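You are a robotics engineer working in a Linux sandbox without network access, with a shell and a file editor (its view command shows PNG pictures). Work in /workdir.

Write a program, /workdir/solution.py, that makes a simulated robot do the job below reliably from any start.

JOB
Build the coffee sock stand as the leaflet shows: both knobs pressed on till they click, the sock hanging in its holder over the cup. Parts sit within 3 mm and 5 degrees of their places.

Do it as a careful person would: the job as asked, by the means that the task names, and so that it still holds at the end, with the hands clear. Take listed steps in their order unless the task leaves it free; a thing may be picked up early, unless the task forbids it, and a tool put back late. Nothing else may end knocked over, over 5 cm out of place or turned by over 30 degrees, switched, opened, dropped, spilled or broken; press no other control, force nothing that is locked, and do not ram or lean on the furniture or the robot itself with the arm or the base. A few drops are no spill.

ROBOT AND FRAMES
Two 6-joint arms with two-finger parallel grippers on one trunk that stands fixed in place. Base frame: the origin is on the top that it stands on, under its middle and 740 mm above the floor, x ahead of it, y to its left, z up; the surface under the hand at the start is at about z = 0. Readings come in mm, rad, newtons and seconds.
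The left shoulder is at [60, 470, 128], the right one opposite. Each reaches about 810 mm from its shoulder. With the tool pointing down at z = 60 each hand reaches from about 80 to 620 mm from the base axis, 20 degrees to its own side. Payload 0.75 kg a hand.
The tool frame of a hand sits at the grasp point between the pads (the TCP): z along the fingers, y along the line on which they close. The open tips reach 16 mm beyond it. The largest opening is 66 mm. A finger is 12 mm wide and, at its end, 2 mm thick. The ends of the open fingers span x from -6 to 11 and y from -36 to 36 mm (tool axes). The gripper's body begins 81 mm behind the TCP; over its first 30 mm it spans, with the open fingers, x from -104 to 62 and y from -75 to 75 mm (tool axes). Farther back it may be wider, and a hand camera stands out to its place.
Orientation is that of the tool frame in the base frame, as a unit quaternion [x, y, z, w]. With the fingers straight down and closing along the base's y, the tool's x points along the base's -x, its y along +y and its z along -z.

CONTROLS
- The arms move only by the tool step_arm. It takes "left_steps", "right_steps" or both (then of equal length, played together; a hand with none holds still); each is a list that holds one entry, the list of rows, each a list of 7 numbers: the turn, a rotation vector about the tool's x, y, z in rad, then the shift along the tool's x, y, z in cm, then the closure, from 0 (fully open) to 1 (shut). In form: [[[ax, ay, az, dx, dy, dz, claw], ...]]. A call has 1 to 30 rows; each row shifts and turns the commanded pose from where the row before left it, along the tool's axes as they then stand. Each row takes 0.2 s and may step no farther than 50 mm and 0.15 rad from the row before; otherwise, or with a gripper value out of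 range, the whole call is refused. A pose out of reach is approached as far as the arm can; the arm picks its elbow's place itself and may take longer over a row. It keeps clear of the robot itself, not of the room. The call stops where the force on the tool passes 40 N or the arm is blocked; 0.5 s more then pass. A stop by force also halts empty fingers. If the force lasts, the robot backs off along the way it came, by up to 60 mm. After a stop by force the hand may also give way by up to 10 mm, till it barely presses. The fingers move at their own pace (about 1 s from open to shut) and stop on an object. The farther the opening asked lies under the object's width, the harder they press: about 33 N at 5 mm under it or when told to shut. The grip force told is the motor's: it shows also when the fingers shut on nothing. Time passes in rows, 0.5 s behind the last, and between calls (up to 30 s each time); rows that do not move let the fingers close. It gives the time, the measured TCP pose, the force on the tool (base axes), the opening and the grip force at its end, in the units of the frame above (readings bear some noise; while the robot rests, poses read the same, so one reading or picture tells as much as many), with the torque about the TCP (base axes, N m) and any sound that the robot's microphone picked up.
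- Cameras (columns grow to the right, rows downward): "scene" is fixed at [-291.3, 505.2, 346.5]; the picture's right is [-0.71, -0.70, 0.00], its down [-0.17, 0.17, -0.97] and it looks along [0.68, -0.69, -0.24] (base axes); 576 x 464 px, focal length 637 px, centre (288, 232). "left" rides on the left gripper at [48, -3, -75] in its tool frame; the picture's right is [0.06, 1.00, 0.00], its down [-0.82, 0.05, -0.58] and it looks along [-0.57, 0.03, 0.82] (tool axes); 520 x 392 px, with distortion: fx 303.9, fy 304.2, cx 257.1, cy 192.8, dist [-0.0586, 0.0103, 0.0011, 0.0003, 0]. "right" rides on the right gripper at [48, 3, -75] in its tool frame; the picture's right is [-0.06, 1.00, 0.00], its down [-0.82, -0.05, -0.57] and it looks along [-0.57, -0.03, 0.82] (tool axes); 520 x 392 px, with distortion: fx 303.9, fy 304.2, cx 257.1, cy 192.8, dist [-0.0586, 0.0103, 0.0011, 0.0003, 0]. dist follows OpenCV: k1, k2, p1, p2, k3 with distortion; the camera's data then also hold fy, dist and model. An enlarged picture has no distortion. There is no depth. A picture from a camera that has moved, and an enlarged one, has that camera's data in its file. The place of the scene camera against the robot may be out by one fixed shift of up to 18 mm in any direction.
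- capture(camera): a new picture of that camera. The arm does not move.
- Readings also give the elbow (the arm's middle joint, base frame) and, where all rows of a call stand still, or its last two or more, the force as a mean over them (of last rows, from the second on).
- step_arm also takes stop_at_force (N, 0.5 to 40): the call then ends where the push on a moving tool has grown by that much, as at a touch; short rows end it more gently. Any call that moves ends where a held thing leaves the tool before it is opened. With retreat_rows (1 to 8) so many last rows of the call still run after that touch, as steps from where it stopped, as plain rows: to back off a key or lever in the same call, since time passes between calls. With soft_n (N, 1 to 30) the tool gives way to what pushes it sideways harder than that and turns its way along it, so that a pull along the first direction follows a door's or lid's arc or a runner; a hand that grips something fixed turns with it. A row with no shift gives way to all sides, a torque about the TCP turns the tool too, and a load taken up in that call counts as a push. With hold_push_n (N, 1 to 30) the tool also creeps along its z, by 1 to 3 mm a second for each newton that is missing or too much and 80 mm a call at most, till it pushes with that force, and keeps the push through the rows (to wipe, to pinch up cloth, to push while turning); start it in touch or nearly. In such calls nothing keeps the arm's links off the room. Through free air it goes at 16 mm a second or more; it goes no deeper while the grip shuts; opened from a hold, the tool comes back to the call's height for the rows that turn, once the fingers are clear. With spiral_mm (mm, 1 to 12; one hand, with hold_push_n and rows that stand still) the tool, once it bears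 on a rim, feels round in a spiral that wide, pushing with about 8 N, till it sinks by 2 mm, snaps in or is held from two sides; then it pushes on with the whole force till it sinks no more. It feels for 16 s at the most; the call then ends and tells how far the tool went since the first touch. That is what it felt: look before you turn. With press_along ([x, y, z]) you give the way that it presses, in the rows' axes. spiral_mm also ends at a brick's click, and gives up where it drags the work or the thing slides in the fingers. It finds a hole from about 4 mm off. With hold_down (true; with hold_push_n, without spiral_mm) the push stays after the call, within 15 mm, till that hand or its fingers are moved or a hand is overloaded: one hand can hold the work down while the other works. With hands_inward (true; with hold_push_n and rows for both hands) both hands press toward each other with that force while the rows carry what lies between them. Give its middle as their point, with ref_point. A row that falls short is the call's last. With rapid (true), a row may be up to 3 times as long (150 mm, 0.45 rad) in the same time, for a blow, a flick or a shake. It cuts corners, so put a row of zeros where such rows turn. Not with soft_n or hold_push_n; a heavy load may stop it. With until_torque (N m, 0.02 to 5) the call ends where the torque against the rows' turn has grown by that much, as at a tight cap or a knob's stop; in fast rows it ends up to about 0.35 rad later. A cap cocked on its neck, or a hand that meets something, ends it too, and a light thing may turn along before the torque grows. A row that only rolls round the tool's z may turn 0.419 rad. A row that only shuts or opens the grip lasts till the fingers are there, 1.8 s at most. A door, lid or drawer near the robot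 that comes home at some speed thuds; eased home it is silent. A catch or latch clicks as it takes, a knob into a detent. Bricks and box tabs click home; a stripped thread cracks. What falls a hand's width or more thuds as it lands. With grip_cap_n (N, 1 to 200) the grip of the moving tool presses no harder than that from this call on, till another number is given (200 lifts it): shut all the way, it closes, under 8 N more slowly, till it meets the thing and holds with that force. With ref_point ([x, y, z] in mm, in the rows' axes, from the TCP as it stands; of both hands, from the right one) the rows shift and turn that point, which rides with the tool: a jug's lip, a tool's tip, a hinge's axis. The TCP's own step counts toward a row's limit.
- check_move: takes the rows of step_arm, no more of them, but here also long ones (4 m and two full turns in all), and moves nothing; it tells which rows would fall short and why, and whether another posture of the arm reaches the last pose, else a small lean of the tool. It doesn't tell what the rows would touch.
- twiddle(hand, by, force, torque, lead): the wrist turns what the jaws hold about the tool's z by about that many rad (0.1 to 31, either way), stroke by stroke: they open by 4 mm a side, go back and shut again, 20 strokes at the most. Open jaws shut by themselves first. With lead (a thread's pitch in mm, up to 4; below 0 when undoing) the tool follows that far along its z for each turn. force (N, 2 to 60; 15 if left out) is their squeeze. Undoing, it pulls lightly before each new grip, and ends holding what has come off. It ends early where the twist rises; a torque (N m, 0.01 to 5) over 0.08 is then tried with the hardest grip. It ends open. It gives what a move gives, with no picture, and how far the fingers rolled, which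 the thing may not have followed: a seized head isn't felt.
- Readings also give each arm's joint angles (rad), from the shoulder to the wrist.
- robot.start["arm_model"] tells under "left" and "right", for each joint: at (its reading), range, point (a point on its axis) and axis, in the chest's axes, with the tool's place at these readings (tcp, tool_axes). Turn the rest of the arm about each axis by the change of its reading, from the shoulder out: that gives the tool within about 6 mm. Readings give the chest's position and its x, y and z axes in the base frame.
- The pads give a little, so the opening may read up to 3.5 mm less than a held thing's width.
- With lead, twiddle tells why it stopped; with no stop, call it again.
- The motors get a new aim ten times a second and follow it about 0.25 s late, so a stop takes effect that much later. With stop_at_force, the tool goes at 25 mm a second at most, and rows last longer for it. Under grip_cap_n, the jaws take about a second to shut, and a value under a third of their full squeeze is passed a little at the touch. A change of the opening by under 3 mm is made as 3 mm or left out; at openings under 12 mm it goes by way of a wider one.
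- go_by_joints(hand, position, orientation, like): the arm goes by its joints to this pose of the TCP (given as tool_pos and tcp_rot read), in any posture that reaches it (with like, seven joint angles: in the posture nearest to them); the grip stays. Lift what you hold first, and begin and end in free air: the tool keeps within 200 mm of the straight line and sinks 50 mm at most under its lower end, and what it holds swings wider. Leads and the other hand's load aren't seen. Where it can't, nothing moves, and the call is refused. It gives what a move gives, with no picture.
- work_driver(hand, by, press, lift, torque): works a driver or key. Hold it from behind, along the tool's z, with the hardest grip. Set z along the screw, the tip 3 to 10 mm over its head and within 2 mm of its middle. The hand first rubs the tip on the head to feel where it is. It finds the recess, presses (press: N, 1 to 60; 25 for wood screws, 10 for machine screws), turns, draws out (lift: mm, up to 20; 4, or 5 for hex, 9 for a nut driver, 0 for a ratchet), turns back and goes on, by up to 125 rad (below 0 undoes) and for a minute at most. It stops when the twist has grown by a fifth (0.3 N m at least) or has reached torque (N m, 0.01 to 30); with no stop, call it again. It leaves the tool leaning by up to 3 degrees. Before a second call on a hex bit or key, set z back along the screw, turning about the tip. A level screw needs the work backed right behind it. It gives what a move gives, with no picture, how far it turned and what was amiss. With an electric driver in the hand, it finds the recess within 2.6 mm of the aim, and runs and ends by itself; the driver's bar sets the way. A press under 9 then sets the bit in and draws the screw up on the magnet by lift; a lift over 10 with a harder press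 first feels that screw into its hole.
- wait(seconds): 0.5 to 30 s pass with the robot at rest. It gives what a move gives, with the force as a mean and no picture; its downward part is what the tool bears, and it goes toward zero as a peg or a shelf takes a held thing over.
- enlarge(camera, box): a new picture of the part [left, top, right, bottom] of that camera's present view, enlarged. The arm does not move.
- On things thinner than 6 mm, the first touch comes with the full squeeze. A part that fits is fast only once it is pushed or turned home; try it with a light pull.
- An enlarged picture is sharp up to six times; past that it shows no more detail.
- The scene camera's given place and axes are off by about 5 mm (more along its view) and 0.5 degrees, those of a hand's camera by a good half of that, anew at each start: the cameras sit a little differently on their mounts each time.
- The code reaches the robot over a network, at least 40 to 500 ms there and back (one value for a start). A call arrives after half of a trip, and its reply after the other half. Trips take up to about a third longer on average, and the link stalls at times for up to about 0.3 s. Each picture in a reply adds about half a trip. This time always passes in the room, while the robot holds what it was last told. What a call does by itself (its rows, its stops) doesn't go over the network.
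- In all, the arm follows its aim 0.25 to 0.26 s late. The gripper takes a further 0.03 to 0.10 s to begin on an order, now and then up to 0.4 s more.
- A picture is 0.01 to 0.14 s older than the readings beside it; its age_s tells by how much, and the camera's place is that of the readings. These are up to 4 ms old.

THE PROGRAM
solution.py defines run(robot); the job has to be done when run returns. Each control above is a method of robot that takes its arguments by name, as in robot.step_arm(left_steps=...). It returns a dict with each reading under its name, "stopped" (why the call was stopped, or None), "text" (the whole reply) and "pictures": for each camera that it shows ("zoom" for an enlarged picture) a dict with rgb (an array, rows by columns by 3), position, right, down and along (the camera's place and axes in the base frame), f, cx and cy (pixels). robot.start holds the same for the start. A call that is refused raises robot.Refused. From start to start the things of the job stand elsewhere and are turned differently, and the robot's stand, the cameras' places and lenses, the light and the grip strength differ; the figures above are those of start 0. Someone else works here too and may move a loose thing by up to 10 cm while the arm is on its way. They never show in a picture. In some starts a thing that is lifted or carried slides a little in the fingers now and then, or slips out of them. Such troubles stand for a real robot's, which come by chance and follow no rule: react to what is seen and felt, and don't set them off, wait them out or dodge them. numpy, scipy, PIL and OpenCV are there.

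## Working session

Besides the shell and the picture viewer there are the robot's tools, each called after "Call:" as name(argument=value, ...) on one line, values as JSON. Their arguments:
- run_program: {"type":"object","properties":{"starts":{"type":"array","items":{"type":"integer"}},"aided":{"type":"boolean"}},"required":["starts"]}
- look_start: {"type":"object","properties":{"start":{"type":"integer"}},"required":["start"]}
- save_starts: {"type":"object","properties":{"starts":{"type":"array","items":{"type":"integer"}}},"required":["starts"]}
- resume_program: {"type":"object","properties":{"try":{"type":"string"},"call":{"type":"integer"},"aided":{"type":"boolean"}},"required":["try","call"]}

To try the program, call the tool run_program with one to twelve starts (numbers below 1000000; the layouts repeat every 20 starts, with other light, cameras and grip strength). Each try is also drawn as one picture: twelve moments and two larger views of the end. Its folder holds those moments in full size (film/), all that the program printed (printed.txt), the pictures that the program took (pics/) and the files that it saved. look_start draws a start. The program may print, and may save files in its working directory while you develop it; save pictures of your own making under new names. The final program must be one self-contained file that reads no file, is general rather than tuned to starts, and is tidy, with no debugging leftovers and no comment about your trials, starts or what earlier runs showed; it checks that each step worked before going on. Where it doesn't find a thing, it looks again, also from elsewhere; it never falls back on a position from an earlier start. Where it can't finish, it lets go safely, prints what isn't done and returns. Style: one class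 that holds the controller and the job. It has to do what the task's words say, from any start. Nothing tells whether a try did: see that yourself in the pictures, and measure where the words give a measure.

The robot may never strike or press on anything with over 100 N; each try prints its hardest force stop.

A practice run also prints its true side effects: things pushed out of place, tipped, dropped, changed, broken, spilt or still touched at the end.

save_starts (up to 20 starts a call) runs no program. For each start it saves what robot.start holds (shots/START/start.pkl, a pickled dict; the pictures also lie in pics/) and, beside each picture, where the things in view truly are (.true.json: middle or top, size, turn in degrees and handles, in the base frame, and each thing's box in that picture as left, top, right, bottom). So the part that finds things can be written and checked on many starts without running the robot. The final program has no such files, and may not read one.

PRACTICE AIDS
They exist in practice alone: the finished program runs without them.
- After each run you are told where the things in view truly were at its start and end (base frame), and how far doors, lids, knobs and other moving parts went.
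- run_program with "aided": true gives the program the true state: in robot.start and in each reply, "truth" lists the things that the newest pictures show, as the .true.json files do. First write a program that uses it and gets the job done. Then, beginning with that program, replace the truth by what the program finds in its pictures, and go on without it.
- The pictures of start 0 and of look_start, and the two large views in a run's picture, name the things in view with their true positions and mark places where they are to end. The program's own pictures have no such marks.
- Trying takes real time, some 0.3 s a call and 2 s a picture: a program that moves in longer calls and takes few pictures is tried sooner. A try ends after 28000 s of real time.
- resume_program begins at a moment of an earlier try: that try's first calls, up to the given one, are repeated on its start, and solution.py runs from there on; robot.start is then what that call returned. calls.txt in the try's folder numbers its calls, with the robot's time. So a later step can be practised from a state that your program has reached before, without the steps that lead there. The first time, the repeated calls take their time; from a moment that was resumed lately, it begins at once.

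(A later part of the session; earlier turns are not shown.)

View /workdir/work/g.png

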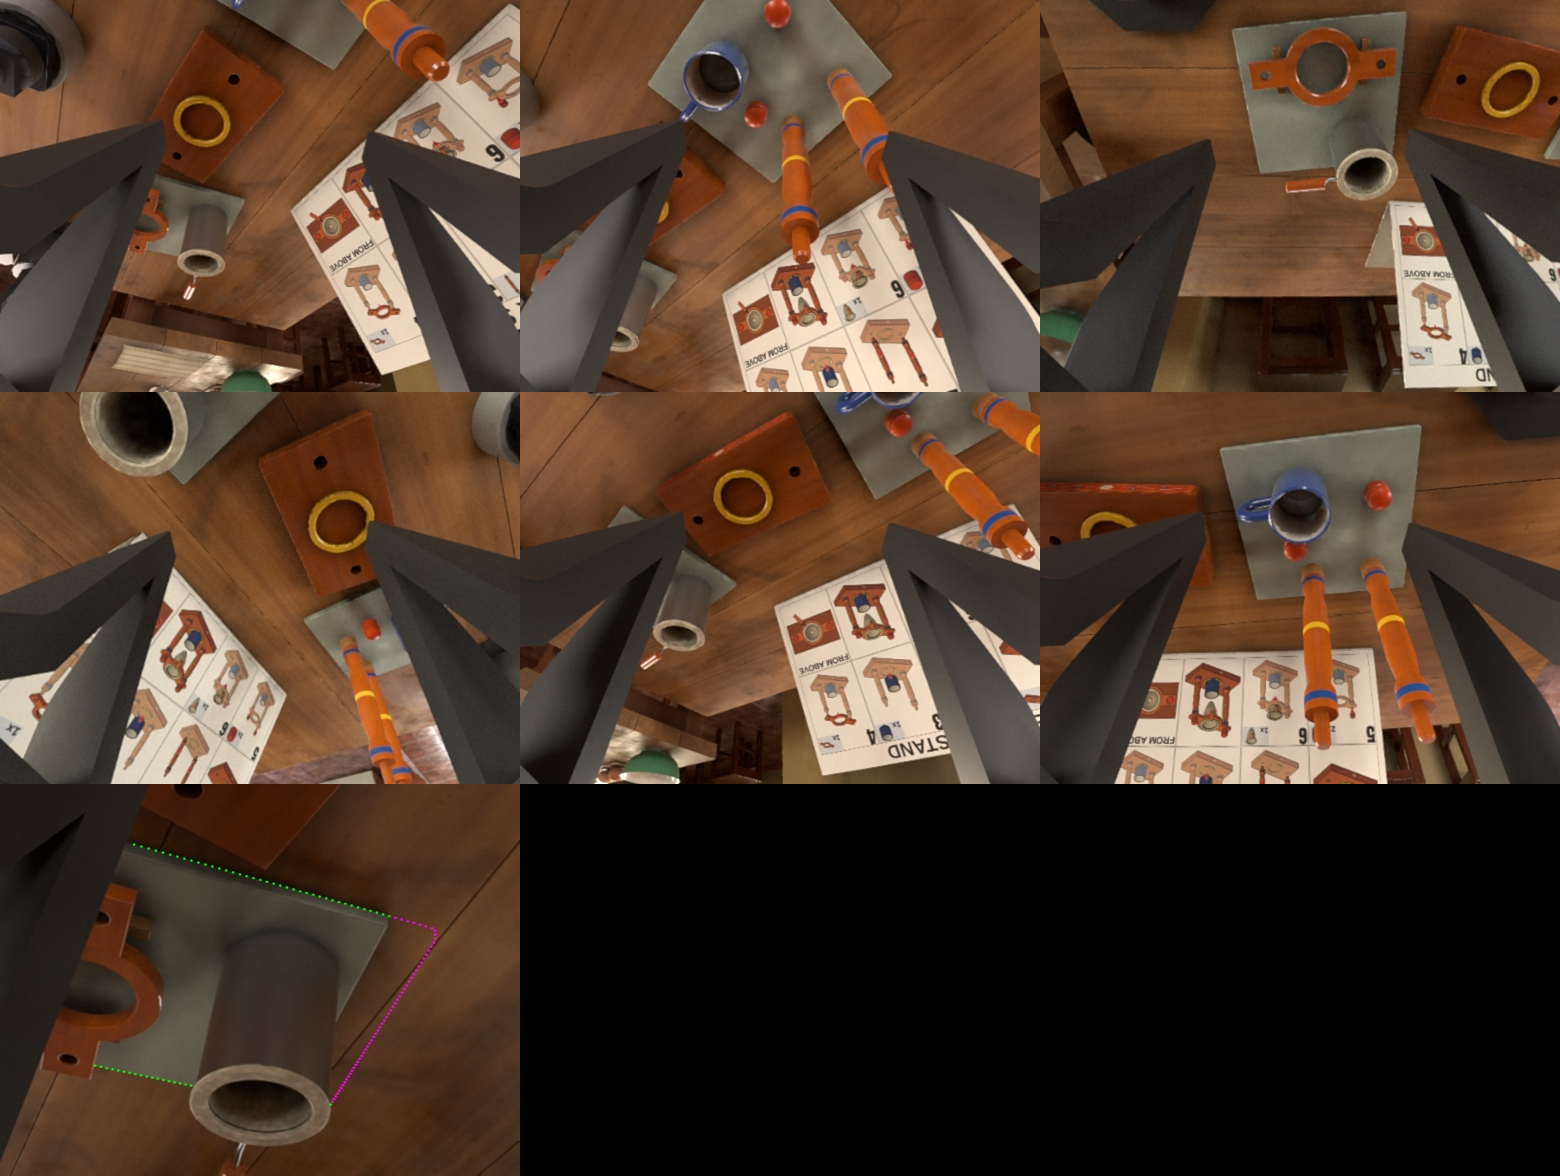

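```bash
cd /workdir/work; ls src; wc -l src/*; cat src/60_find.py
```

```text
10_geom.py
20_shapes.py
25_parts.py
30_vision.py
40_arm.py
50_core.py
60_find.py
70_hands.py
80_job.py
    92 src/10_geom.py
   174 src/20_shapes.py
   136 src/25_parts.py
   297 src/30_vision.py
   150 src/40_arm.py
   412 src/50_core.py
   141 src/60_find.py
   227 src/70_hands.py
   288 src/80_job.py
  1917 total
    # ----- finding -----

    def room(self, thing, frame):
        """How far a thing would be from all others if it stood there."""
        points = carry(frame, thing.skin)
        return min(distances(shape, place, points).min() for shape, place in self.bodies([thing, *self.arms]))

    def crowding(self, thing, points):
        """The share of these points that lie in or close to other things."""
        return np.mean(np.min([distances(shape, place, points) for shape, place in self.bodies([thing])], 0) < 3)

    def level(self, thing, frame, margin=0.0):
        """The height of the floor under a thing standing there; nan if it straddles a board's edge."""
        points = carry(frame, thing.skin)
        foot = points[points[:, 2] < points[:, 2].min() + 2] * [1, 1, 0] + UP * BOARD_TOP / 2
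        gaps = np.min([distances(board.shape, board.pose, foot) for board in self.boards], 0)
        return BOARD_TOP if gaps.max() < -0.8 * margin else 0.0 if gaps.min() > margin else np.nan

    def lay(self, thing):
        """Takes a newly found thing to rest on the floor beneath it, if that fits how it was seen."""
        level, rest, frame = self.level(thing, thing.pose), thing.rest, thing.pose
        if not thing.laid and not np.isnan(level):
            slopes = np.zeros((3, len(self.cover)))
            slopes[:, thing.at] = frame_twists(frame, frame[:3, 3])[[0, 1, 5]]
            miss = [*turn_between(frame[:3, :3] @ rest.pose[2, :3], UP)[:2], level + rest.pose[2, 3] - frame[2, 3]]
            thing.laid = self.update(slopes, np.array(miss), np.diag(np.square([*np.radians([rest.lean] * 2), rest.play])))

    def spot(self, arm, thing, picture, middle, radius):
        """Searches a whole picture for a thing, and tests the likeliest places in enlarged ones.
        Only a thing that was once in a hand may lie tipped over."""
        view, others = make_view(picture, self.tool(arm) @ arm.mount), self.bodies([thing])
        rests = thing.rests[:1] if thing.home is None else thing.rests
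        tries = [each for rest in rests for each in search_shape(view, thing, rest, others, middle, radius)]
        tested, on_table = [], thing is self.base or bool(thing.carries)
        for each in sorted(tries, key=lambda each: -each.score):
            if each.score < 0.14 or len(tested) == 4:
                break
            frame, points = each.pose, carry(each.pose, thing.skin)
            if (any(np.abs(points - earlier).max() < 25 for earlier in tested)
                    or exposure(view, each.rest.sketch or thing.shape, frame, others) < 0.7
                    or not on_table and self.crowding(thing, points) > 0.2):
                continue
            tested.append(points)
            if each.rest.sketch:
                points = np.vstack([carry(frame @ pose(yaw=yaw), thing.skin) for yaw in range(0, 360, 45)])
            elif fit_shape([view], thing.shape, frame, others, 8, 5, 12).support < 0.4:
                continue
            enlarged = self.picture(arm, around(points, 20))
            if each.rest.sketch:
                frame = turn_to_handle(make_view(enlarged, view.frame), thing, frame, others)
            elif len(rests) > 1:
                frame, each.rest = likeliest_rest(make_view(enlarged, view.frame), thing.shape, each, rests, others)
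            known = thing.pose, self.cover.copy()
            if on_table:
                self.suppose(thing, shifted(frame, -BOARD_TOP / 2 * UP), slack=40)
            else:
                self.suppose(thing, frame, slack=40, height=5 + each.rest.play, lean=each.rest.lean)
            thing.score = each.score
            if self.measure(arm, thing, [enlarged], 0.03, new=True):
                thing.found, thing.laid, thing.rest = True, False, each.rest
                return
            thing.pose, self.cover = known

    def find(self, things, near=None):
        """Looks over the table from one place after another till these things are found; true if they are."""
        patch = np.array([(x, y, 0) for x in range(-150, 151, 50) for y in range(-150, 151, 50)])
        places = [(self.left, (300, -20, 0)), (self.left, (300, 190, 0)),
                  (self.right, (300, -290, 0)), (self.right, (300, -40, 0))]
        if near is not None:
            places.insert(0, (self.free_arms(near)[0], near * [1, 1, 0]))
        for aside, dip in ((0, 65), (40, 55), (-40, 55), (15, 45)):
            for arm, place in places:
                self.park(self.other(arm))
                if arm.load or not self.take_view(arm, place + patch, (), 400, dip, aside):
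                    continue
                picture = self.picture(arm)
                for thing in things:
                    carried = [each.pose[:3, 3] for each in thing.carries if each.found]
                    if not thing.found and len(carried) == len(thing.carries):
                        self.spot(arm, thing, picture, *((np.mean(carried, 0), 140) if carried else (place, 230)))
                if all(thing.found for thing in things):
                    return True
        return False

    def examine(self, thing):
        """Has a close look at where a thing should be, if need be from two sides; true if it is there."""
        views = [(arm, aside) for arm in self.free_arms(thing.pose[:3, 3]) for aside in (0, 45, -45)]
        looks, distance = 0, 280 if thing is self.base else 230
        for arm, aside in views:
            self.park(self.other(arm))
            if self.take_view(arm, self.outline(thing), [thing], distance, 55, aside):
                looks += 1
                if self.look(arm, thing):
                    return True
                if looks == 2:
                    break
        return False

    def locate(self, thing):
        """Makes sure of where a thing is that is in no hand, and searches for it if it is missed."""
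        for _ in range(3):
            thing.found = not thing.missed
            spotted = thing.found or self.find([thing], thing.pose[:3, 3])
            thing.found = True
            self.lay(thing)
            thing.missed = not self.examine(thing)
            if not thing.missed:
                return self.lay(thing)
            if not spotted:
                break
        raise RuntimeError(f"the {thing.name} is not found")

    def stand_back(self, arm):
        self.measure_fingers(arm, arm.lens)
        self.glide(arm, shifted(self.tool(arm), 40 * UP - 50 * direction(np.degrees(arm.read[0]))))
        self.park(arm)

    def survey(self):
        """Finds the kit, then lets both hands look at the base, which tells how their joints read."""
        if not self.find([self.base, *self.posts, self.cup, *self.knobs, self.holder, self.sock, *self.boards]):
            raise RuntimeError("not found: " + ", ".join(thing.name for thing in self.things if not thing.found))
        for board in self.boards:
            quarters = [board.pose @ pose(yaw=yaw) for yaw in range(0, 360, 90)]
            frame = min(quarters, key=lambda frame: sum(
                np.linalg.norm(carry(frame, board.places) - each.pose[:3, 3], axis=1).min() for each in board.carries))
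            board.obstacle = [Bag(**{**vars(part), "frame": inverse(board.pose) @ frame @ part.frame})
                              for part in board.fittings]
        farthest = max(self.outline(thing)[:, 0].max() for thing in (self.base, *self.boards))
        self.fixtures.append((LEAFLET, pose((farthest + 15, 0, 0))))
        self.ground = TABLE
        for arm in self.arms[::-1]:
            self.park(self.other(arm))
            for aside in (-35, 35):
                if self.take_view(arm, self.outline(self.base), [self.base], 270, 55, aside):
                    picture = self.picture(arm)
                    self.measure_fingers(arm, picture)
                    self.follow(arm, self.base, [picture])
        for thing in (*self.posts, self.cup, *self.knobs, self.holder, self.sock):
            self.lay(thing)
        self.posts.sort(key=lambda post: abs(post.pose[1, 3] - self.base.pose[1, 3]))
```

```bash
cd /workdir/work; cat src/70_hands.py
```

```text
    # ----- taking and setting down -----

    def risk(self, arm, thing, tool, lift):
        """How close the hand comes to other things when it takes or leaves a thing in this pose."""
        path = [arm_angles(arm, stop) for stop in (*stops_at(tool, lift), tool @ pose((0, 0, -STAND_OFF / 2)))]
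        gaps = self.gaps(arm, path, thing.opening, but=[thing, self.other(arm)])
        return np.inf if gaps.min() < 0.3 else np.sum([0, 6, 2] * np.maximum(1 - gaps / 15, 0) ** 2)

    def plan(self, thing, start, goals, rise):
        """The easiest arm, grasp and goal for taking a thing from the start to one of the goals."""
        efforts, risks = {}, {}

        def rate(known, arm, tool, lift):
            key = (arm.name, lift, (tool.round(2) + 0.0).tobytes())
            if key not in known:
                known[key] = effort(arm, tool, lift) if known is efforts else self.risk(arm, thing, tool, lift)
            return known[key]

        choices = []
        for arm in self.free_arms(start[:3, 3]):
            for hold in thing.grasps:
                take = (arm, start @ hold.pose, thing.lift)
                if rate(efforts, *take) < np.inf:
                    for goal in goals:
                        put = (arm, goal @ hold.pose, rise)
                        choices.append((hold.cost + 0.6 * rate(efforts, *take) + rate(efforts, *put), take, put, hold, goal))
        best = Bag(cost=np.inf)
        for cost, take, put, hold, goal in sorted(choices, key=lambda each: each[0]):
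            if cost >= best.cost:
                break
            cost += rate(risks, *take)
            if cost < best.cost and cost + rate(risks, *put) < best.cost:
                best = Bag(cost=cost + rate(risks, *put), arm=take[0], hold=hold.pose, goal=goal)
        return best

    def stop_over(self, thing, goals, rise):
        """The best plan for setting a thing down turned, so that the next grasp takes it to a goal."""
        best, middle = Bag(total=np.inf), self.outline(thing).mean(0)
        for shift in ((0, 0, 0), *(30 * direction(a) for a in range(0, 360, 90))):
            for spin in range(0, 360, 30):
                via = shifted(turned(thing.pose, np.radians(spin) * UP, middle), shift)
                if self.room(thing, via) > 12 and self.level(thing, via, 5) == self.level(thing, thing.pose):
                    onward = self.plan(thing, via, goals, rise).cost
                    if onward < best.total:
                        first = self.plan(thing, thing.pose, [via], thing.lift)
                        first.total = first.cost + onward
                        best = min(best, first, key=lambda each: each.total)
            if best.total < 4:
                break
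        return best

    def take(self, arm, thing, hold):
        """Grips a thing and lifts it free."""
        self.park(self.other(arm))
        self.set_width(arm, thing.opening)
        expected = self.outline(thing)
        self.travel(arm, thing.pose @ hold @ pose((0, 0, -STAND_OFF)))
        thing.missed = not self.look(arm, thing)
        if thing.missed or np.abs(self.outline(thing) - expected).max() > 20:
            raise RuntimeError(f"the {thing.name} is no longer where it was")
        self.glide(arm, thing.pose @ hold @ pose((0, 0, -thing.near - 3)))
        if not self.look(arm, thing):
            self.draw_back(arm, thing)
            raise RuntimeError(f"the {thing.name} is no longer where it was")
        self.settle(arm, thing.pose @ hold @ pose((0, 0, -thing.near)), 2.0)
        self.glide(arm, thing.pose @ hold @ pose((0, 0, -2)), 5)
        self.settle(arm, thing.pose @ hold, 1.5)
        self.set_width(arm, 0)
        self.relax(arm)
        if not self.gripped(arm, thing):
            self.draw_back(arm, thing)
            raise RuntimeError(f"the fingers missed the {thing.name}")
        held = inverse(self.tool(arm)) @ thing.pose
        held[1, 3] -= carry(held, hold[:3, 3])[1]
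        if thing.home is None or np.linalg.norm((thing.pose - self.base.pose)[:2, 3]) > SPAN + 10:
            thing.home = thing.pose
        thing.seat, arm.load = None, thing
        self.suppose(thing, self.tool(arm) @ held, arm, slack=1.5, height=1.5, lean=2, spin=3)
        top = shifted(self.tool(arm), thing.lift * UP)
        self.glide(arm, top, 8)
        if self.tool(arm)[2, 3] < top[2, 3] - 5:
            self.glide(arm, top, 8)
        self.check_hold(arm)

    def gripped(self, arm, thing):
        return arm.width > 2.5 and abs(arm.width - thing.width) < 4.5

    def check_hold(self, arm):
        """Makes sure that the load is still in the fingers, and measures how it sits there; true if
        that is seen. Where it is not, or seems to have slid far, the other hand has a look, too."""
        thing, eye, before = arm.load, self.other(arm), self.outline(arm.load)
        if arm.width < 2.5:
            raise RuntimeError(f"the {thing.name} has slipped out of the fingers")
        self.loosen(thing, 0.3, 0.3, 0.3, 0.3)
        seen = self.look(arm, thing) or self.look_wide(arm, thing)
        if thing is not self.base and (not seen or np.abs(self.outline(thing) - before).max() > 15):
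            self.loosen(thing, 2, 2, 6, 6)
            if self.take_view(eye, self.outline(thing), [thing], 280, 35, keep_off=35):
                seen = self.look(eye, thing) or self.look_wide(eye, thing) or seen
                self.park(eye)
        return seen

    def look_wide(self, arm, thing):
        """Looks at a load, allowing for its having slid or swung far."""
        known = self.cover.copy()
        self.loosen(thing, 6, 6, 12, 12)
        if self.look(arm, thing):
            return True
        self.cover = known
        return False

    def draw_back(self, arm, thing):
        """Opens the fingers and takes them back along their length, as far as the arm reaches."""
        self.set_width(arm, thing.opening)
        self.rise(arm)
        goals = [self.tool(arm) @ pose((0, 0, -back)) for back in np.arange(STAND_OFF, 0, -10)]
        self.glide(arm, next((goal for goal in goals if joint_room(arm, arm_angles(arm, goal)) > 0), goals[-1]), 10)

    def let_go(self, arm, frame):
        """Opens the fingers on a load that now rests there, and draws the hand back."""
        thing = arm.load
        self.relax(arm)
        arm.load = None
        self.suppose(thing, frame, slack=1.5, height=1.0, lean=0.7, spin=3)
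        self.draw_back(arm, thing)

    def lower(self, arm, frame):
        """Lowers the load till it rests about there, and lets it go."""
        thing = arm.load
        self.sink(arm, self.where(thing)[2, 3] - frame[2, 3] + 2, 4)
        now = self.where(thing)
        spin = turn_vector(now @ inverse(frame)) * UP
        self.let_go(arm, shifted(turned(frame, spin, frame[:3, 3]), (now - frame)[:3, 3] * [1, 1, 0]))
        self.loosen(thing, 3, 0, 0, 3)

    def set_down(self, arm, frame):
        thing = arm.load
        self.travel(arm, shifted(frame, thing.lift * UP) @ inverse(thing.pose))
        self.check_hold(arm)
        over = shifted(frame, (thing.entry + 5) * UP) @ inverse(thing.pose)
        self.glide(arm, over, 8)
        self.settle(arm, over, 1.0, [thing.pose[:3, 3]])
        self.glide(arm, shifted(frame, 5 * UP) @ inverse(thing.pose), 4)
        self.lower(arm, frame)

    def put_back(self, arm):
        """Sets the load down where it came from, as nearly as it stood as the arm allows."""
        thing = arm.load
        floor = carry(thing.home, thing.skin)[:, 2].min()
        for lean in np.radians([0, 12, -12, 25, -25, 45, -45, 90, -90]):
            for spin in sorted(thing.spins, key=lambda spin: abs(wrap(spin))):
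                tool = thing.home @ pose(yaw=spin) @ inverse(thing.pose) @ pose(axes=turn([0, lean, 0]))
                tool = shifted(tool, (floor - carry(tool @ thing.pose, thing.skin)[:, 2].min()) * UP)
                if effort(arm, tool, thing.lift) < 10 and self.risk(arm, thing, tool, thing.lift) < np.inf:
                    return self.set_down(arm, tool @ thing.pose)
        self.set_down(arm, thing.home)

    def press(self, arm, lowest):
        """Pushes straight down, harder and harder, till there is a click or the tool slides too low."""
        joints, start = chain(arm, self.angles(arm)), arm.aim
        levers = twists(joints.axes, joints.points, joints.tool[:3, 3])[5]
        for force in range(4, 60, 3):
            height = self.tool(arm)[2, 3]
            spent = (joints.tool[2, 3] - height) / np.sum(levers ** 2 / STIFFNESS)
            if self.clicked() or height < lowest or force - spent > 35:
                break
            self.send(arm, list(np.linspace(arm.aim, start - force * levers / STIFFNESS, 4)[1:]))

    def press_home(self, knob, seat):
        """Presses on a knob that sits loose on its pin, with a finger tip on each side of its crown.
        The hand stands as steeply as the arm allows, or the tips would slide off."""
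        def tool(arm, dip, height):
            top = carry(knob.pose, (KNOB_CROWN + height) * UP)
            return pose(top, tool_axes(heading(top - arm.shoulder), dip)) @ pose((-3, 0, -16))

        arm, dip = next(((arm, dip) for dip in range(86, 60, -2) for arm in self.free_arms(knob.pose[:3, 3])
                         if joint_room(arm, arm_angles(arm, tool(arm, dip, 12))) > 0.28), (None, 0))
        if not arm:
            raise RuntimeError("no way to press the knob")
        self.park(self.other(arm))
        self.travel(arm, tool(arm, dip - 8, 32))
        self.set_width(arm, 13)
        if not self.look(arm, knob):
            raise RuntimeError("the knob is no longer where it was")
        self.glide(arm, tool(arm, dip, 12), 6)
        self.look(arm, knob)
        self.feed(arm, tool(arm, dip, 2), [(0, 0, 16)], 1, 5)
        try:
            self.press(arm, tool(arm, dip, -9)[2, 3])
        finally:
            if self.clicked():
                knob.seat = seat
                self.suppose(knob, self.place(seat), slack=1, spin=1)
            self.relax(arm)
            self.set_width(arm, knob.opening)
            self.glide(arm, tool(arm, dip - 8, 32), 8)
        if not knob.seat:
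            raise RuntimeError("the knob did not click")

    def clicked(self):
        return "snap" in self.heard or "click" in self.heard

    def check_load(self, arm):
        """After a slip: lets go of a load that has fallen, or that hangs over a place for it,
        and measures one that the fingers have caught in mid-air."""
        thing, frame = arm.load, upright(self.where(arm.load))
        places = [thing.home, *(self.place(seat) for each, seat in self.steps[1:] if each is thing)]
        heights = [place[2, 3] for place in places if np.linalg.norm((place - frame)[:2, 3]) < 10]
        if arm.width < 2.5:
            heights.append(np.nan_to_num(self.level(thing, frame)) + thing.rest.pose[2, 3])
        if heights:
            self.let_go(arm, shifted(frame, (heights[0] - frame[2, 3]) * UP))
            self.loosen(thing, 5, 2, 1, 10)
        else:
            self.loosen(thing, 3, 15, 6, 6)
            self.check_hold(arm)

    def recover(self):
        """Brings the empty hands clear after a mishap; a load that is still in its hand stays there."""
        for arm in self.arms:
            self.relax(arm)
            if arm.load and not self.gripped(arm, arm.load):
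                self.check_load(arm)
        for arm in self.arms:
            if not arm.load:
                self.park(arm)
```

```bash
cd /workdir/work; cat src/50_core.py
```

```text
# ---------------------------------------------------------------------------
# The controller and the job
# ---------------------------------------------------------------------------

FRICTION = np.array([2.0, 9.0, 5.0, 3.0, 3.0, 4.0]) / 1000     # half of each joint's dead band, rad
STIFFNESS = np.array([43.0, 265.0, 227.0, 10.4, 37.0, 10.4]) * 1000     # N mm per rad
JERK = np.array([0.9, 3.0, 1.5, 1.5, 1.5, 2.0]) / 1000         # how far off a joint stops, rad
SHOULDER = np.eye(6)[1]
HOVER = 15.0                            # how far over the rim of its place a part is first lined up, mm
WORK_AHEAD, WORK_TURN = 235.0, 19.0     # where the base is easiest to build on: mm, degrees
OFFSET = np.radians([0.8, 0.8, 0.8, 3.0, 1.5, 3.0])            # how far off a joint may read
WOBBLE = np.radians([0.08, 0.12, 0.12, 0.35, 0.25, 0.35])      # and how much that changes as it moves

# What is allowed for, step by step, when a held or a resting thing is not where it was:
# mm across and up, degrees of lean and spin.
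SLIDES = [(0, 0, 0, 0), (1, 1, 1.5, 1.5), (4, 4, 6, 6)]
SHIFTS = [(0, 0, 0, 0), (1.5, 0.3, 0.3, 1.5), (6, 1, 1, 6), (0, 6, 6, 0)]


class StandBuilder:
    """One Kalman filter holds the errors of both arms' joints and cameras and the poses of all
    things; every look at a thing improves them all. Moves are planned on that model.
    A step that goes wrong raises RuntimeError."""

    def __init__(self, robot):
        self.robot = robot
        self.cover = np.zeros((0, 0))
        self.things, self.heard = [], ""
        self.ground, self.fixtures = UNSEEN, [(MAST, np.eye(4))]
        self.left, self.right = self.arms = [make_arm(robot.start, hand) for hand in HANDS]
        self.note(robot.start)
        for arm in self.arms:
            picture = robot.start["pictures"][arm.name]
            read = pose(robot.start[f"{arm.name}_tool_pos"],
                        Rotation.from_quat(robot.start[f"{arm.name}_tcp_rot"]).as_matrix())
            arm.mount, arm.lens = inverse(read) @ camera_pose(picture), picture
            arm.aim, arm.side, arm.closure = arm.read.copy(), np.zeros(6), 0.0
            arm.offset, arm.wobble, arm.load = np.zeros(6), np.zeros(6), None
            arm.offset_at, arm.wobble_at = self.claim(OFFSET), self.claim(WOBBLE)
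            arm.shoulder_at, arm.mount_at = self.claim([3.0] * 3), self.claim([0.005] * 3 + [2.5] * 3)
            inward = -np.sign(arm.shoulder[1]) * 45
            arm.rest = pose(arm.shoulder + 230 * direction(inward) + 200 * UP, tool_axes(inward, 80))
        self.base, self.cup, self.holder, self.sock = map(self.add, ("base", "cup", "holder", "sock"))
        self.posts, self.knobs = ([self.add(name), self.add(name)] for name in ("post", "knob"))
        self.boards = [self.add("post board", tuple(self.posts)), self.add("sock board", (self.holder, self.sock))]
        self.steps, self.stand_in_doubt = [], False

    # ----- what is known -----

    def claim(self, spreads):
        """Adds unknowns to the filter and gives their place in it."""
        size = len(self.cover)
        self.cover = block_diag(self.cover, np.diag(np.square(spreads)))
        return slice(size, len(self.cover))

    def add(self, name, carries=()):
        thing = Bag(name=name, **vars(KINDS[name]), skin=skin(KINDS[name].shape), at=self.claim([0.0] * 6),
                    pose=np.eye(4), found=False, missed=False, arm=None, home=None, seat=None, tries=0, carries=carries)
        thing.obstacle = [] if carries else thing.shape
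        self.things.append(thing)
        return thing

    def suppose(self, thing, frame, arm=None, slack=20.0, height=1.0, lean=0.3, spin=15.0):
        """Forgets what was seen of a thing and takes it to be about there, in that hand or at rest."""
        thing.arm, thing.pose = arm, inverse(self.tool(arm)) @ frame if arm else frame
        self.cover[thing.at, :] = self.cover[:, thing.at] = 0
        self.loosen(thing, slack, height, lean, spin)

    def loosen(self, thing, slack, height, lean, spin):
        """Allows for a thing having moved by about so much: mm across and up, degrees of lean and spin."""
        frame = self.where(thing)
        back = np.linalg.inv(frame_twists(frame, self.tool(thing.arm)[:3, 3] if thing.arm else frame[:3, 3]))
        own = back * [*np.radians([lean, lean, spin]), slack, slack, height]
        self.cover[thing.at, thing.at] += own @ own.T

    def angles(self, arm):
        return arm.read + arm.offset + arm.wobble

    def tool(self, arm):
        return chain(arm, self.angles(arm)).tool

    def where(self, thing):
        return self.tool(thing.arm) @ thing.pose if thing.arm else thing.pose

    def outline(self, thing):
        return carry(self.where(thing), thing.skin)

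    def other(self, arm):
        return self.right if arm is self.left else self.left

    def free_arms(self, place):
        """The arms with an empty hand, the one nearer to this place first."""
        return sorted((arm for arm in self.arms if not arm.load), key=lambda arm: np.linalg.norm(place - arm.shoulder))

    def slopes(self, arm, thing):
        """How each unknown turns and shifts the thing as this hand's camera sees it."""
        frame = self.where(thing)
        pivot, slopes = frame[:3, 3], np.zeros((6, len(self.cover)))
        if thing.at:
            slopes[:, thing.at] = frame_twists(frame, pivot)
        slopes[:, arm.mount_at] = -frame_twists(self.tool(arm) @ arm.mount, pivot)
        for mover, sign in ((arm, -1), (thing.arm, 1)):
            if mover:
                joints = chain(mover, self.angles(mover))
                for at in (mover.offset_at, mover.wobble_at):
                    slopes[:, at] += sign * twists(joints.axes, joints.points, pivot)
                slopes[3:, mover.shoulder_at] += sign * np.eye(3)
        return slopes

    def learn(self, arm, thing, fit):
        """Takes a fit into the filter. The errors of its edge points are largely shared,
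        and the size in a picture tells the distance only roughly."""
        frame, points = self.where(thing), np.vstack([edges.points for edges in fit.found])
        middle, extent = points.mean(0), np.linalg.norm(np.ptp(points, axis=0))
        depth = (middle - (self.tool(arm) @ arm.mount)[:3, 3]) * (0.003 + 1 / extent)
        lever = frame_twists(pose(middle), frame[:3, 3])
        bias = block_diag(np.eye(3) * 0.004 ** 2, np.eye(3) * 0.15 ** 2 + np.outer(depth, depth))
        miss = np.concatenate([turn_vector(fit.pose @ inverse(frame)), fit.pose[:3, 3] - frame[:3, 3]])
        noise = fit.cover * max(1, fit.count / 30) + lever @ bias @ lever.T
        return self.update(self.slopes(arm, thing), miss, noise * max(1, 0.7 / fit.support) ** 4)

    def update(self, slopes, miss, noise):
        """One step of the filter; false, and no change, if the news lies too far from what was expected."""
        spread = slopes @ self.cover @ slopes.T + noise
        if miss @ np.linalg.solve(spread, miss) > 25:
            return False
        gain = np.linalg.solve(spread, slopes @ self.cover).T
        self.cover = self.cover - gain @ spread @ gain.T
        change = gain @ miss
        for arm in self.arms:
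            arm.offset = arm.offset + change[arm.offset_at]
            arm.wobble = arm.wobble + change[arm.wobble_at]
            arm.shoulder = arm.shoulder + change[arm.shoulder_at]
            arm.mount = nudged(arm.mount, change[arm.mount_at])
        for thing in self.things:
            thing.pose = nudged(thing.pose, change[thing.at])
        return True

    def shake(self, arm, amount):
        """Lets the changing part of an arm's errors fade from memory."""
        kept, at = np.exp(-amount), arm.wobble_at
        arm.wobble = arm.wobble * kept
        self.cover[at, :] *= kept
        self.cover[:, at] *= kept
        self.cover[at, at] += np.diag((1 - kept ** 2) * WOBBLE ** 2)

    def floors(self):
        return [(self.ground, np.eye(4)), *((board.shape, board.pose) for board in self.boards if board.found)]

    def bodies(self, but=()):
        """Shape and pose of all that stands on the floors, except these things and arms."""
        skipped = {id(each) for each in but}
        bodies = self.fixtures + [(each.obstacle, self.where(each)) for each in self.things
                                  if each.found and id(each) not in skipped]
        for arm in self.arms:
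            if id(arm) not in skipped:
                joints = chain(arm, self.angles(arm))
                bodies += [(PALM + fingers(arm.width), joints.tool), (links(joints), np.eye(4))]
        return bodies

    # ----- looking -----

    def picture(self, arm, points=None):
        """A picture from the hand's camera, enlarged on these points where that gains anything."""
        if points is not None:
            whole = camera_view(arm.lens, self.tool(arm) @ arm.mount)
            pixels = np.clip(project(whole, points), 0, whole.size)
            sharpest = whole.focal[0] / np.linalg.norm(points.mean(0) - whole.eye) / 3.5
            size = whole.size * max(1 / 6, sharpest, *((np.ptp(pixels, axis=0) + 10) / whole.size))
            if size[0] < 0.8 * whole.size[0]:
                corner = np.clip((pixels.min(0) + pixels.max(0) - size) / 2, 0.5, whole.size - size - 0.5)
                box = [float(v) for v in (*corner, *(corner + size))]
                return self.robot.enlarge(camera=arm.name, box=box)["pictures"]["zoom"]
        return self.robot.capture(camera=arm.name)["pictures"][arm.name]

    def doubt(self, arm, thing):
        """How far the thing may lean, be turned and be shifted from where this camera expects it."""
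        slopes = self.slopes(arm, thing)
        spread = 3 * np.sqrt(np.diag(slopes @ self.cover @ slopes.T))
        return Bag(lean=np.degrees(spread[:2].max()) + 1, spin=np.degrees(spread[2]) + 1, slack=spread[3:].max() + 1)

    def measure(self, arm, thing, pictures, wariness=0.0, new=False):
        """Fits a thing in pictures that this hand has just taken; true if it is there."""
        views = [make_view(picture, self.tool(arm) @ arm.mount) for picture in pictures]
        others = self.bodies([thing] if thing.at else self.arms)
        doubt, guess = self.doubt(arm, thing), self.where(thing)
        fit = fit_shape(views, thing.shape, guess, others, min(doubt.slack, 6), doubt.lean, doubt.spin)
        if doubt.slack > 4 and fit.support < 0.8:
            guess = slide_shape(views[0], thing.shape, guess, others, min(doubt.slack, 15 if new else 60))[1]
            guess = fit_shape(views, thing.shape, guess, others, 6, doubt.lean, doubt.spin).pose
            second = fit_shape(views, thing.shape, guess, others, min(doubt.slack, 6), doubt.lean, doubt.spin)
            fit = max(fit, second, key=lambda each: each.support * each.count)
        fit.views, self.fit = views, fit
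        if new and hasattr(thing, "handle") and fit.telling < 12:
            return False
        return fit.support > thing.proof + wariness and fit.count > 20 and self.learn(arm, thing, fit)

    def follow(self, arm, thing, pictures, wariness=0.0):
        """Measures a thing; if it is not where it was, allows for its having moved a little."""
        known = self.cover.copy()
        for moved, more in zip(SLIDES if thing.arm else SHIFTS, (0, 0.08, 0.11, 0.2)):
            self.loosen(thing, *moved)
            if self.measure(arm, thing, pictures, max(wariness, more)):
                return True
        self.cover = known
        return False

    def shows(self, arm, thing):
        """Whether enough of a thing should be in this hand's view to measure it."""
        view = camera_view(arm.lens, self.tool(arm) @ arm.mount)
        return len(visible_edges(view, thing.shape, self.where(thing), self.bodies([thing]), 2.0).points) > 30

    def watch(self, arm, things, points, wariness=0.0):
        """Measures those things that show in one picture, enlarged on the points; true if all do."""
        shown = [thing for thing in things if self.shows(arm, thing)]
        pictures = [self.picture(arm, points)] if shown else []
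        return sum(self.follow(arm, thing, pictures, wariness) for thing in shown) == len(things)

    def look(self, arm, thing):
        return self.watch(arm, [thing], around(self.outline(thing), self.doubt(arm, thing).slack + 5))

    def measure_fingers(self, arm, picture):
        """The fingers in a picture tell how the camera sits on the hand."""
        own = Bag(name="fingers", shape=fingers(arm.width), proof=0.45, pose=np.eye(4), arm=arm, at=None)
        return self.measure(arm, own, [picture])

    # ----- moving -----

    def note(self, reply):
        for arm in self.arms:
            arm.read = arm.zero + arm.sense * np.array(reply[f"{arm.name}_joint angles"])[JOINTS]
            arm.width = max(reply[f"{arm.name}_gripper_width"], 0.0)
            arm.force = np.array(reply[f"{arm.name}_contact_force"], float)
        self.reply, self.heard = reply, self.heard + str(reply.get("heard", ""))

    def send(self, arm, aims, **options):
        """Runs the arm through these aims for its joints."""
        for first in range(0, len(aims), 30):
            part, before = aims[first:first + 30], arm.read
            rows = rows_through([chain(arm, aim).tool for aim in (arm.aim, *part)], arm.closure)
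            self.note(self.robot.step_arm(**{f"{arm.name}_steps": [rows]}, **options))
            self.shake(arm, 0.02 + 2 * np.linalg.norm(arm.read - before))
            arm.aim = part[-1]
            if self.reply["stopped"] or "out of reach" in self.reply["text"] or np.abs(arm.aim - arm.read).max() > 0.4:
                arm.aim, arm.side = arm.read.copy(), np.zeros(6)
                raise RuntimeError(f"the {arm.name} arm was stopped: {self.reply['stopped'] or 'it fell short'}")

    def reaches(self, arm, path):
        """Whether the robot would follow this path of true joint angles to its end."""
        aims = np.array(path[::-1 - len(path) // 30][::-1]) + arm.aim - self.angles(arm)
        rows = rows_through([chain(arm, aim).tool for aim in (arm.aim, *aims)], arm.closure)
        return "short" not in self.robot.check_move(**{f"{arm.name}_steps": [rows]})["text"]

    def steer(self, arm, path):
        """Follows a path of true joint angles, each joint's aim leading by its friction."""
        aims, aim, last = [], arm.aim, self.angles(arm)
        for angles in path:
            side = np.clip(arm.side + (angles - last) / 0.0015, -1, 1)
            aim = aim + angles - last + FRICTION * (side - arm.side)
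            aims.append(aim)
            last, arm.side = angles, side
        self.send(arm, aims + aims[-1:])

    def glide(self, arm, goal, pace=15.0):
        """Moves the tool on a straight line, by about pace mm a row."""
        path = [arm_angles(arm, frame) for frame in line(self.tool(arm), goal, pace)]
        if min(joint_room(arm, angles) for angles in path) < -0.09:
            raise RuntimeError(f"the {arm.name} hand does not reach there")
        self.steer(arm, path)

    def settle(self, arm, goal, within, points=((0, 0, 0),), hover=0.0):
        """Brings these points of the tool to their places at the goal, by as few joints as will do,
        for each one sticks and slips. With hover, the tool stays about so far above, lined up for
        its shoulder alone to lower it. True if that is met within so many mm."""
        for _ in range(10):
            now, lever = self.angles(arm), self.lever(arm)
            joints = chain(arm, now + SHOULDER * hover / lever)
            spots, share = carry(joints.tool, points), len(points) ** -0.5
            miss = np.concatenate([share * (carry(goal, points) - spots).ravel(),
                                   20 * turn_vector(goal @ inverse(joints.tool)), [0]])
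            if np.linalg.norm(miss) > 35:
                raise RuntimeError(f"the {arm.name} hand is far from its aim")
            slopes = np.vstack([*(share * twists(joints.axes, joints.points, spot)[3:] for spot in spots),
                                20 * joints.axes.T, SHOULDER * lever * (0.15 if hover else 0)])
            moves = []
            for used in (list(each) for count in range(7) for each in combinations(range(6), count)):
                move = np.zeros(6)
                move[used] = np.linalg.lstsq(slopes[:, used], miss, rcond=None)[0]
                left, move[1] = miss - slopes @ move, 0 if hover else move[1]
                if not move.any() and np.linalg.norm(left[:-4]) < within and left @ left < 4 * within ** 2:
                    return True
                jerk = JERK * (move != 0) + 0.2 * FRICTION * (move * arm.side < 0)
                moves.append((left @ left + np.sum((slopes * jerk) ** 2), move))
            move = min(moves, key=lambda each: each[0])[1]
            if not move.any():
                return True
            self.steer(arm, sweep(arm, [now, now + move], 6.0))
            if np.linalg.norm(arm.force) > 26:
                raise RuntimeError(f"the {arm.name} hand has met something")
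        return False

    def lever(self, arm):
        return np.linalg.norm((self.tool(arm)[:3, 3] - arm.shoulder)[:2])

    def sink(self, arm, depth, spare, guide=None):
        """Lowers the tool by its shoulder alone, calling the guide before each step.
        Where something is in the way, the aim runs ahead by spare mm at most."""
        bottom, moving = self.tool(arm)[2, 3] - depth, False
        for _ in range(40):
            if self.tool(arm)[2, 3] < bottom + 1 or spare <= 0:
                break
            if guide:
                guide()
            now, before, lever = self.angles(arm), self.tool(arm)[2, 3], self.lever(arm)
            step = np.clip(before - bottom + 0.5, 1, 4 if guide else 6)
            self.steer(arm, [now + SHOULDER * share * step / lever for share in (0.33, 0.67, 1)])
            if moving or arm.aim[1] - arm.read[1] > 2 * FRICTION[1]:
                spare -= step - (before - self.tool(arm)[2, 3])
            moving = moving or (self.angles(arm) - now) @ SHOULDER * lever > 1.5

    def rise(self, arm):
        """Raises the tool a little by its shoulder alone, which sticks long before it lifts."""
        top = self.tool(arm)[2, 3] + 2.5
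        for _ in range(8):
            if self.tool(arm)[2, 3] < top:
                self.steer(arm, [self.angles(arm) - SHOULDER * step / self.lever(arm) for step in (2.5, 5)])

    def feed(self, arm, goal, points, depth, spare):
        """Lowers these points of the tool through their places at the goal and so much deeper.
        Till they are there, they are lined up after each step, for the joints wander."""
        def height():
            return np.mean(carry(self.tool(arm), points) - carry(goal, points), 0)[2]

        def guide():
            if height() > -1:
                self.settle(arm, goal, 1.1, points, hover=max(height(), 0.5))

        self.sink(arm, height() + depth, spare, guide)

    def relax(self, arm):
        """Takes back whatever push the arm has built up."""
        lead = np.clip(arm.aim - arm.read, -FRICTION, FRICTION)
        arm.side = lead / FRICTION
        self.send(arm, list(np.linspace(arm.aim, arm.read + lead, 4)[1:]))

    def set_width(self, arm, width):
        closure = float(np.clip(1 - width / OPEN_WIDTH, 0, 1))
        if closure != arm.closure:
            arm.closure = closure
            self.send(arm, [arm.aim] * 7)

    def gaps(self, arm, path, width=None, load=None, but=()):
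        """The least gaps of the arm, with a load (thing, pose in the hand), to the floors,
        to what stands on them, and to the arm's own foot."""
        points = skin(PALM + fingers(arm.width if width is None else width))
        margins = np.clip(0.1 * (5 - points[:, 2]), 0, 8)
        if load:
            points = np.vstack([points, carry(load[1], load[0].skin)])
            margins, but = np.concatenate([margins, np.zeros(len(load[0].skin))]), [*but, load[0]]
        postures = [chain(arm, angles) for angles in path]
        hand = np.vstack([carry(joints.tool, points) for joints in postures])
        swept = np.vstack([hand, *map(link_middles, postures)])
        margins = np.concatenate([np.tile(margins, len(path)), np.tile(LINK_RADII, len(path))])
        return np.array([*(min(np.min(distances(shape, frame, swept) - margins) for shape, frame in bodies)
                           for bodies in (self.floors(), self.bodies([arm, *but]))),
                         distances(ARM_FOOT, pose(arm.shoulder * [1, 1, 0]), hand).min()])

    def travel(self, arm, goal):
        """Takes the tool to a pose by a way that keeps clear of everything."""
        load = (arm.load, arm.load.pose) if arm.load else None
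        start, end = self.angles(arm), arm_angles(arm, goal)
        needed = np.minimum([21, 21, 12], self.gaps(arm, [start, end], load=load)) - 1
        clear = (sweep(arm, stops, 25.0, eased=True) for share in (1.0, 0.5) for stops in ways(arm, start, end)
                 if np.all(self.gaps(arm, sweep(arm, stops, 20.0), load=load) >= np.minimum(needed, share * needed)))
        for path in islice(clear, 5 if joint_room(arm, end) > -0.09 else 0):
            if self.reaches(arm, path):
                return self.steer(arm, path)
        raise RuntimeError(f"the {arm.name} arm finds no free way")

    def park(self, arm):
        if np.linalg.norm((self.tool(arm) - arm.rest)[:3, 3]) > 30:
            self.travel(arm, arm.rest)

    def take_view(self, arm, points, but=(), distance=230.0, dip=50.0, aside=0.0, keep_off=20.0, anew=False):
        """Brings the hand's camera to where it sees these points about so, past its own fingers,
        and with anew from another side than now; false if there is no such place."""
        spot, points = (points.min(0) + points.max(0)) / 2, points[::1 + len(points) // 80]
        ahead, now = heading(spot - arm.shoulder) + aside, heading(spot - (self.tool(arm) @ arm.mount)[:3, 3])
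        others, best = self.bodies([arm, *but]), (np.inf, None, None)
        choices = [(abs(aside) / 60 + abs(steeper) / 20 + 2 * np.log(farther) + abs(raised - 10) / 60 + 0.2 * (width == 0),
                    aside, steeper, farther, raised, width)
                   for aside in range(-120, 121, 15) if not anew or 50 < abs(wrap(ahead + aside - now)) < 130
                   for steeper in (0, -10, 10, -20, 20) for farther in (1, 1.2, 1.5)
                   for raised in (3, 10, 17) for width in (OPEN_WIDTH, 0)]
        for cost, aside, steeper, farther, raised, width in sorted(choices):
            if cost >= best[0]:
                break
            axes = tool_axes(ahead + aside, dip + steeper + 35 - raised)
            eye = spot - distance * farther * direction(ahead + aside, dip + steeper)
            tool = pose(eye - axes @ arm.mount[:3, 3], axes)
            angles, view = arm_angles(arm, tool), camera_view(arm.lens, tool @ arm.mount)
            if joint_room(arm, angles) < 0.05:
                continue
            depth = cast([*others, (fingers(width), tool)], eye, unit(points - eye))[0]
            cost += 6 * np.mean((depth < np.linalg.norm(points - eye, axis=1) - 3) | ~inside(view, project(view, points), 10))
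            if cost < best[0] and self.gaps(arm, [angles], width).min() > keep_off:
                best = cost, tool, width
        if best[1] is not None:
            self.set_width(arm, best[2])
            self.travel(arm, best[1])
        return best[1] is not None
```

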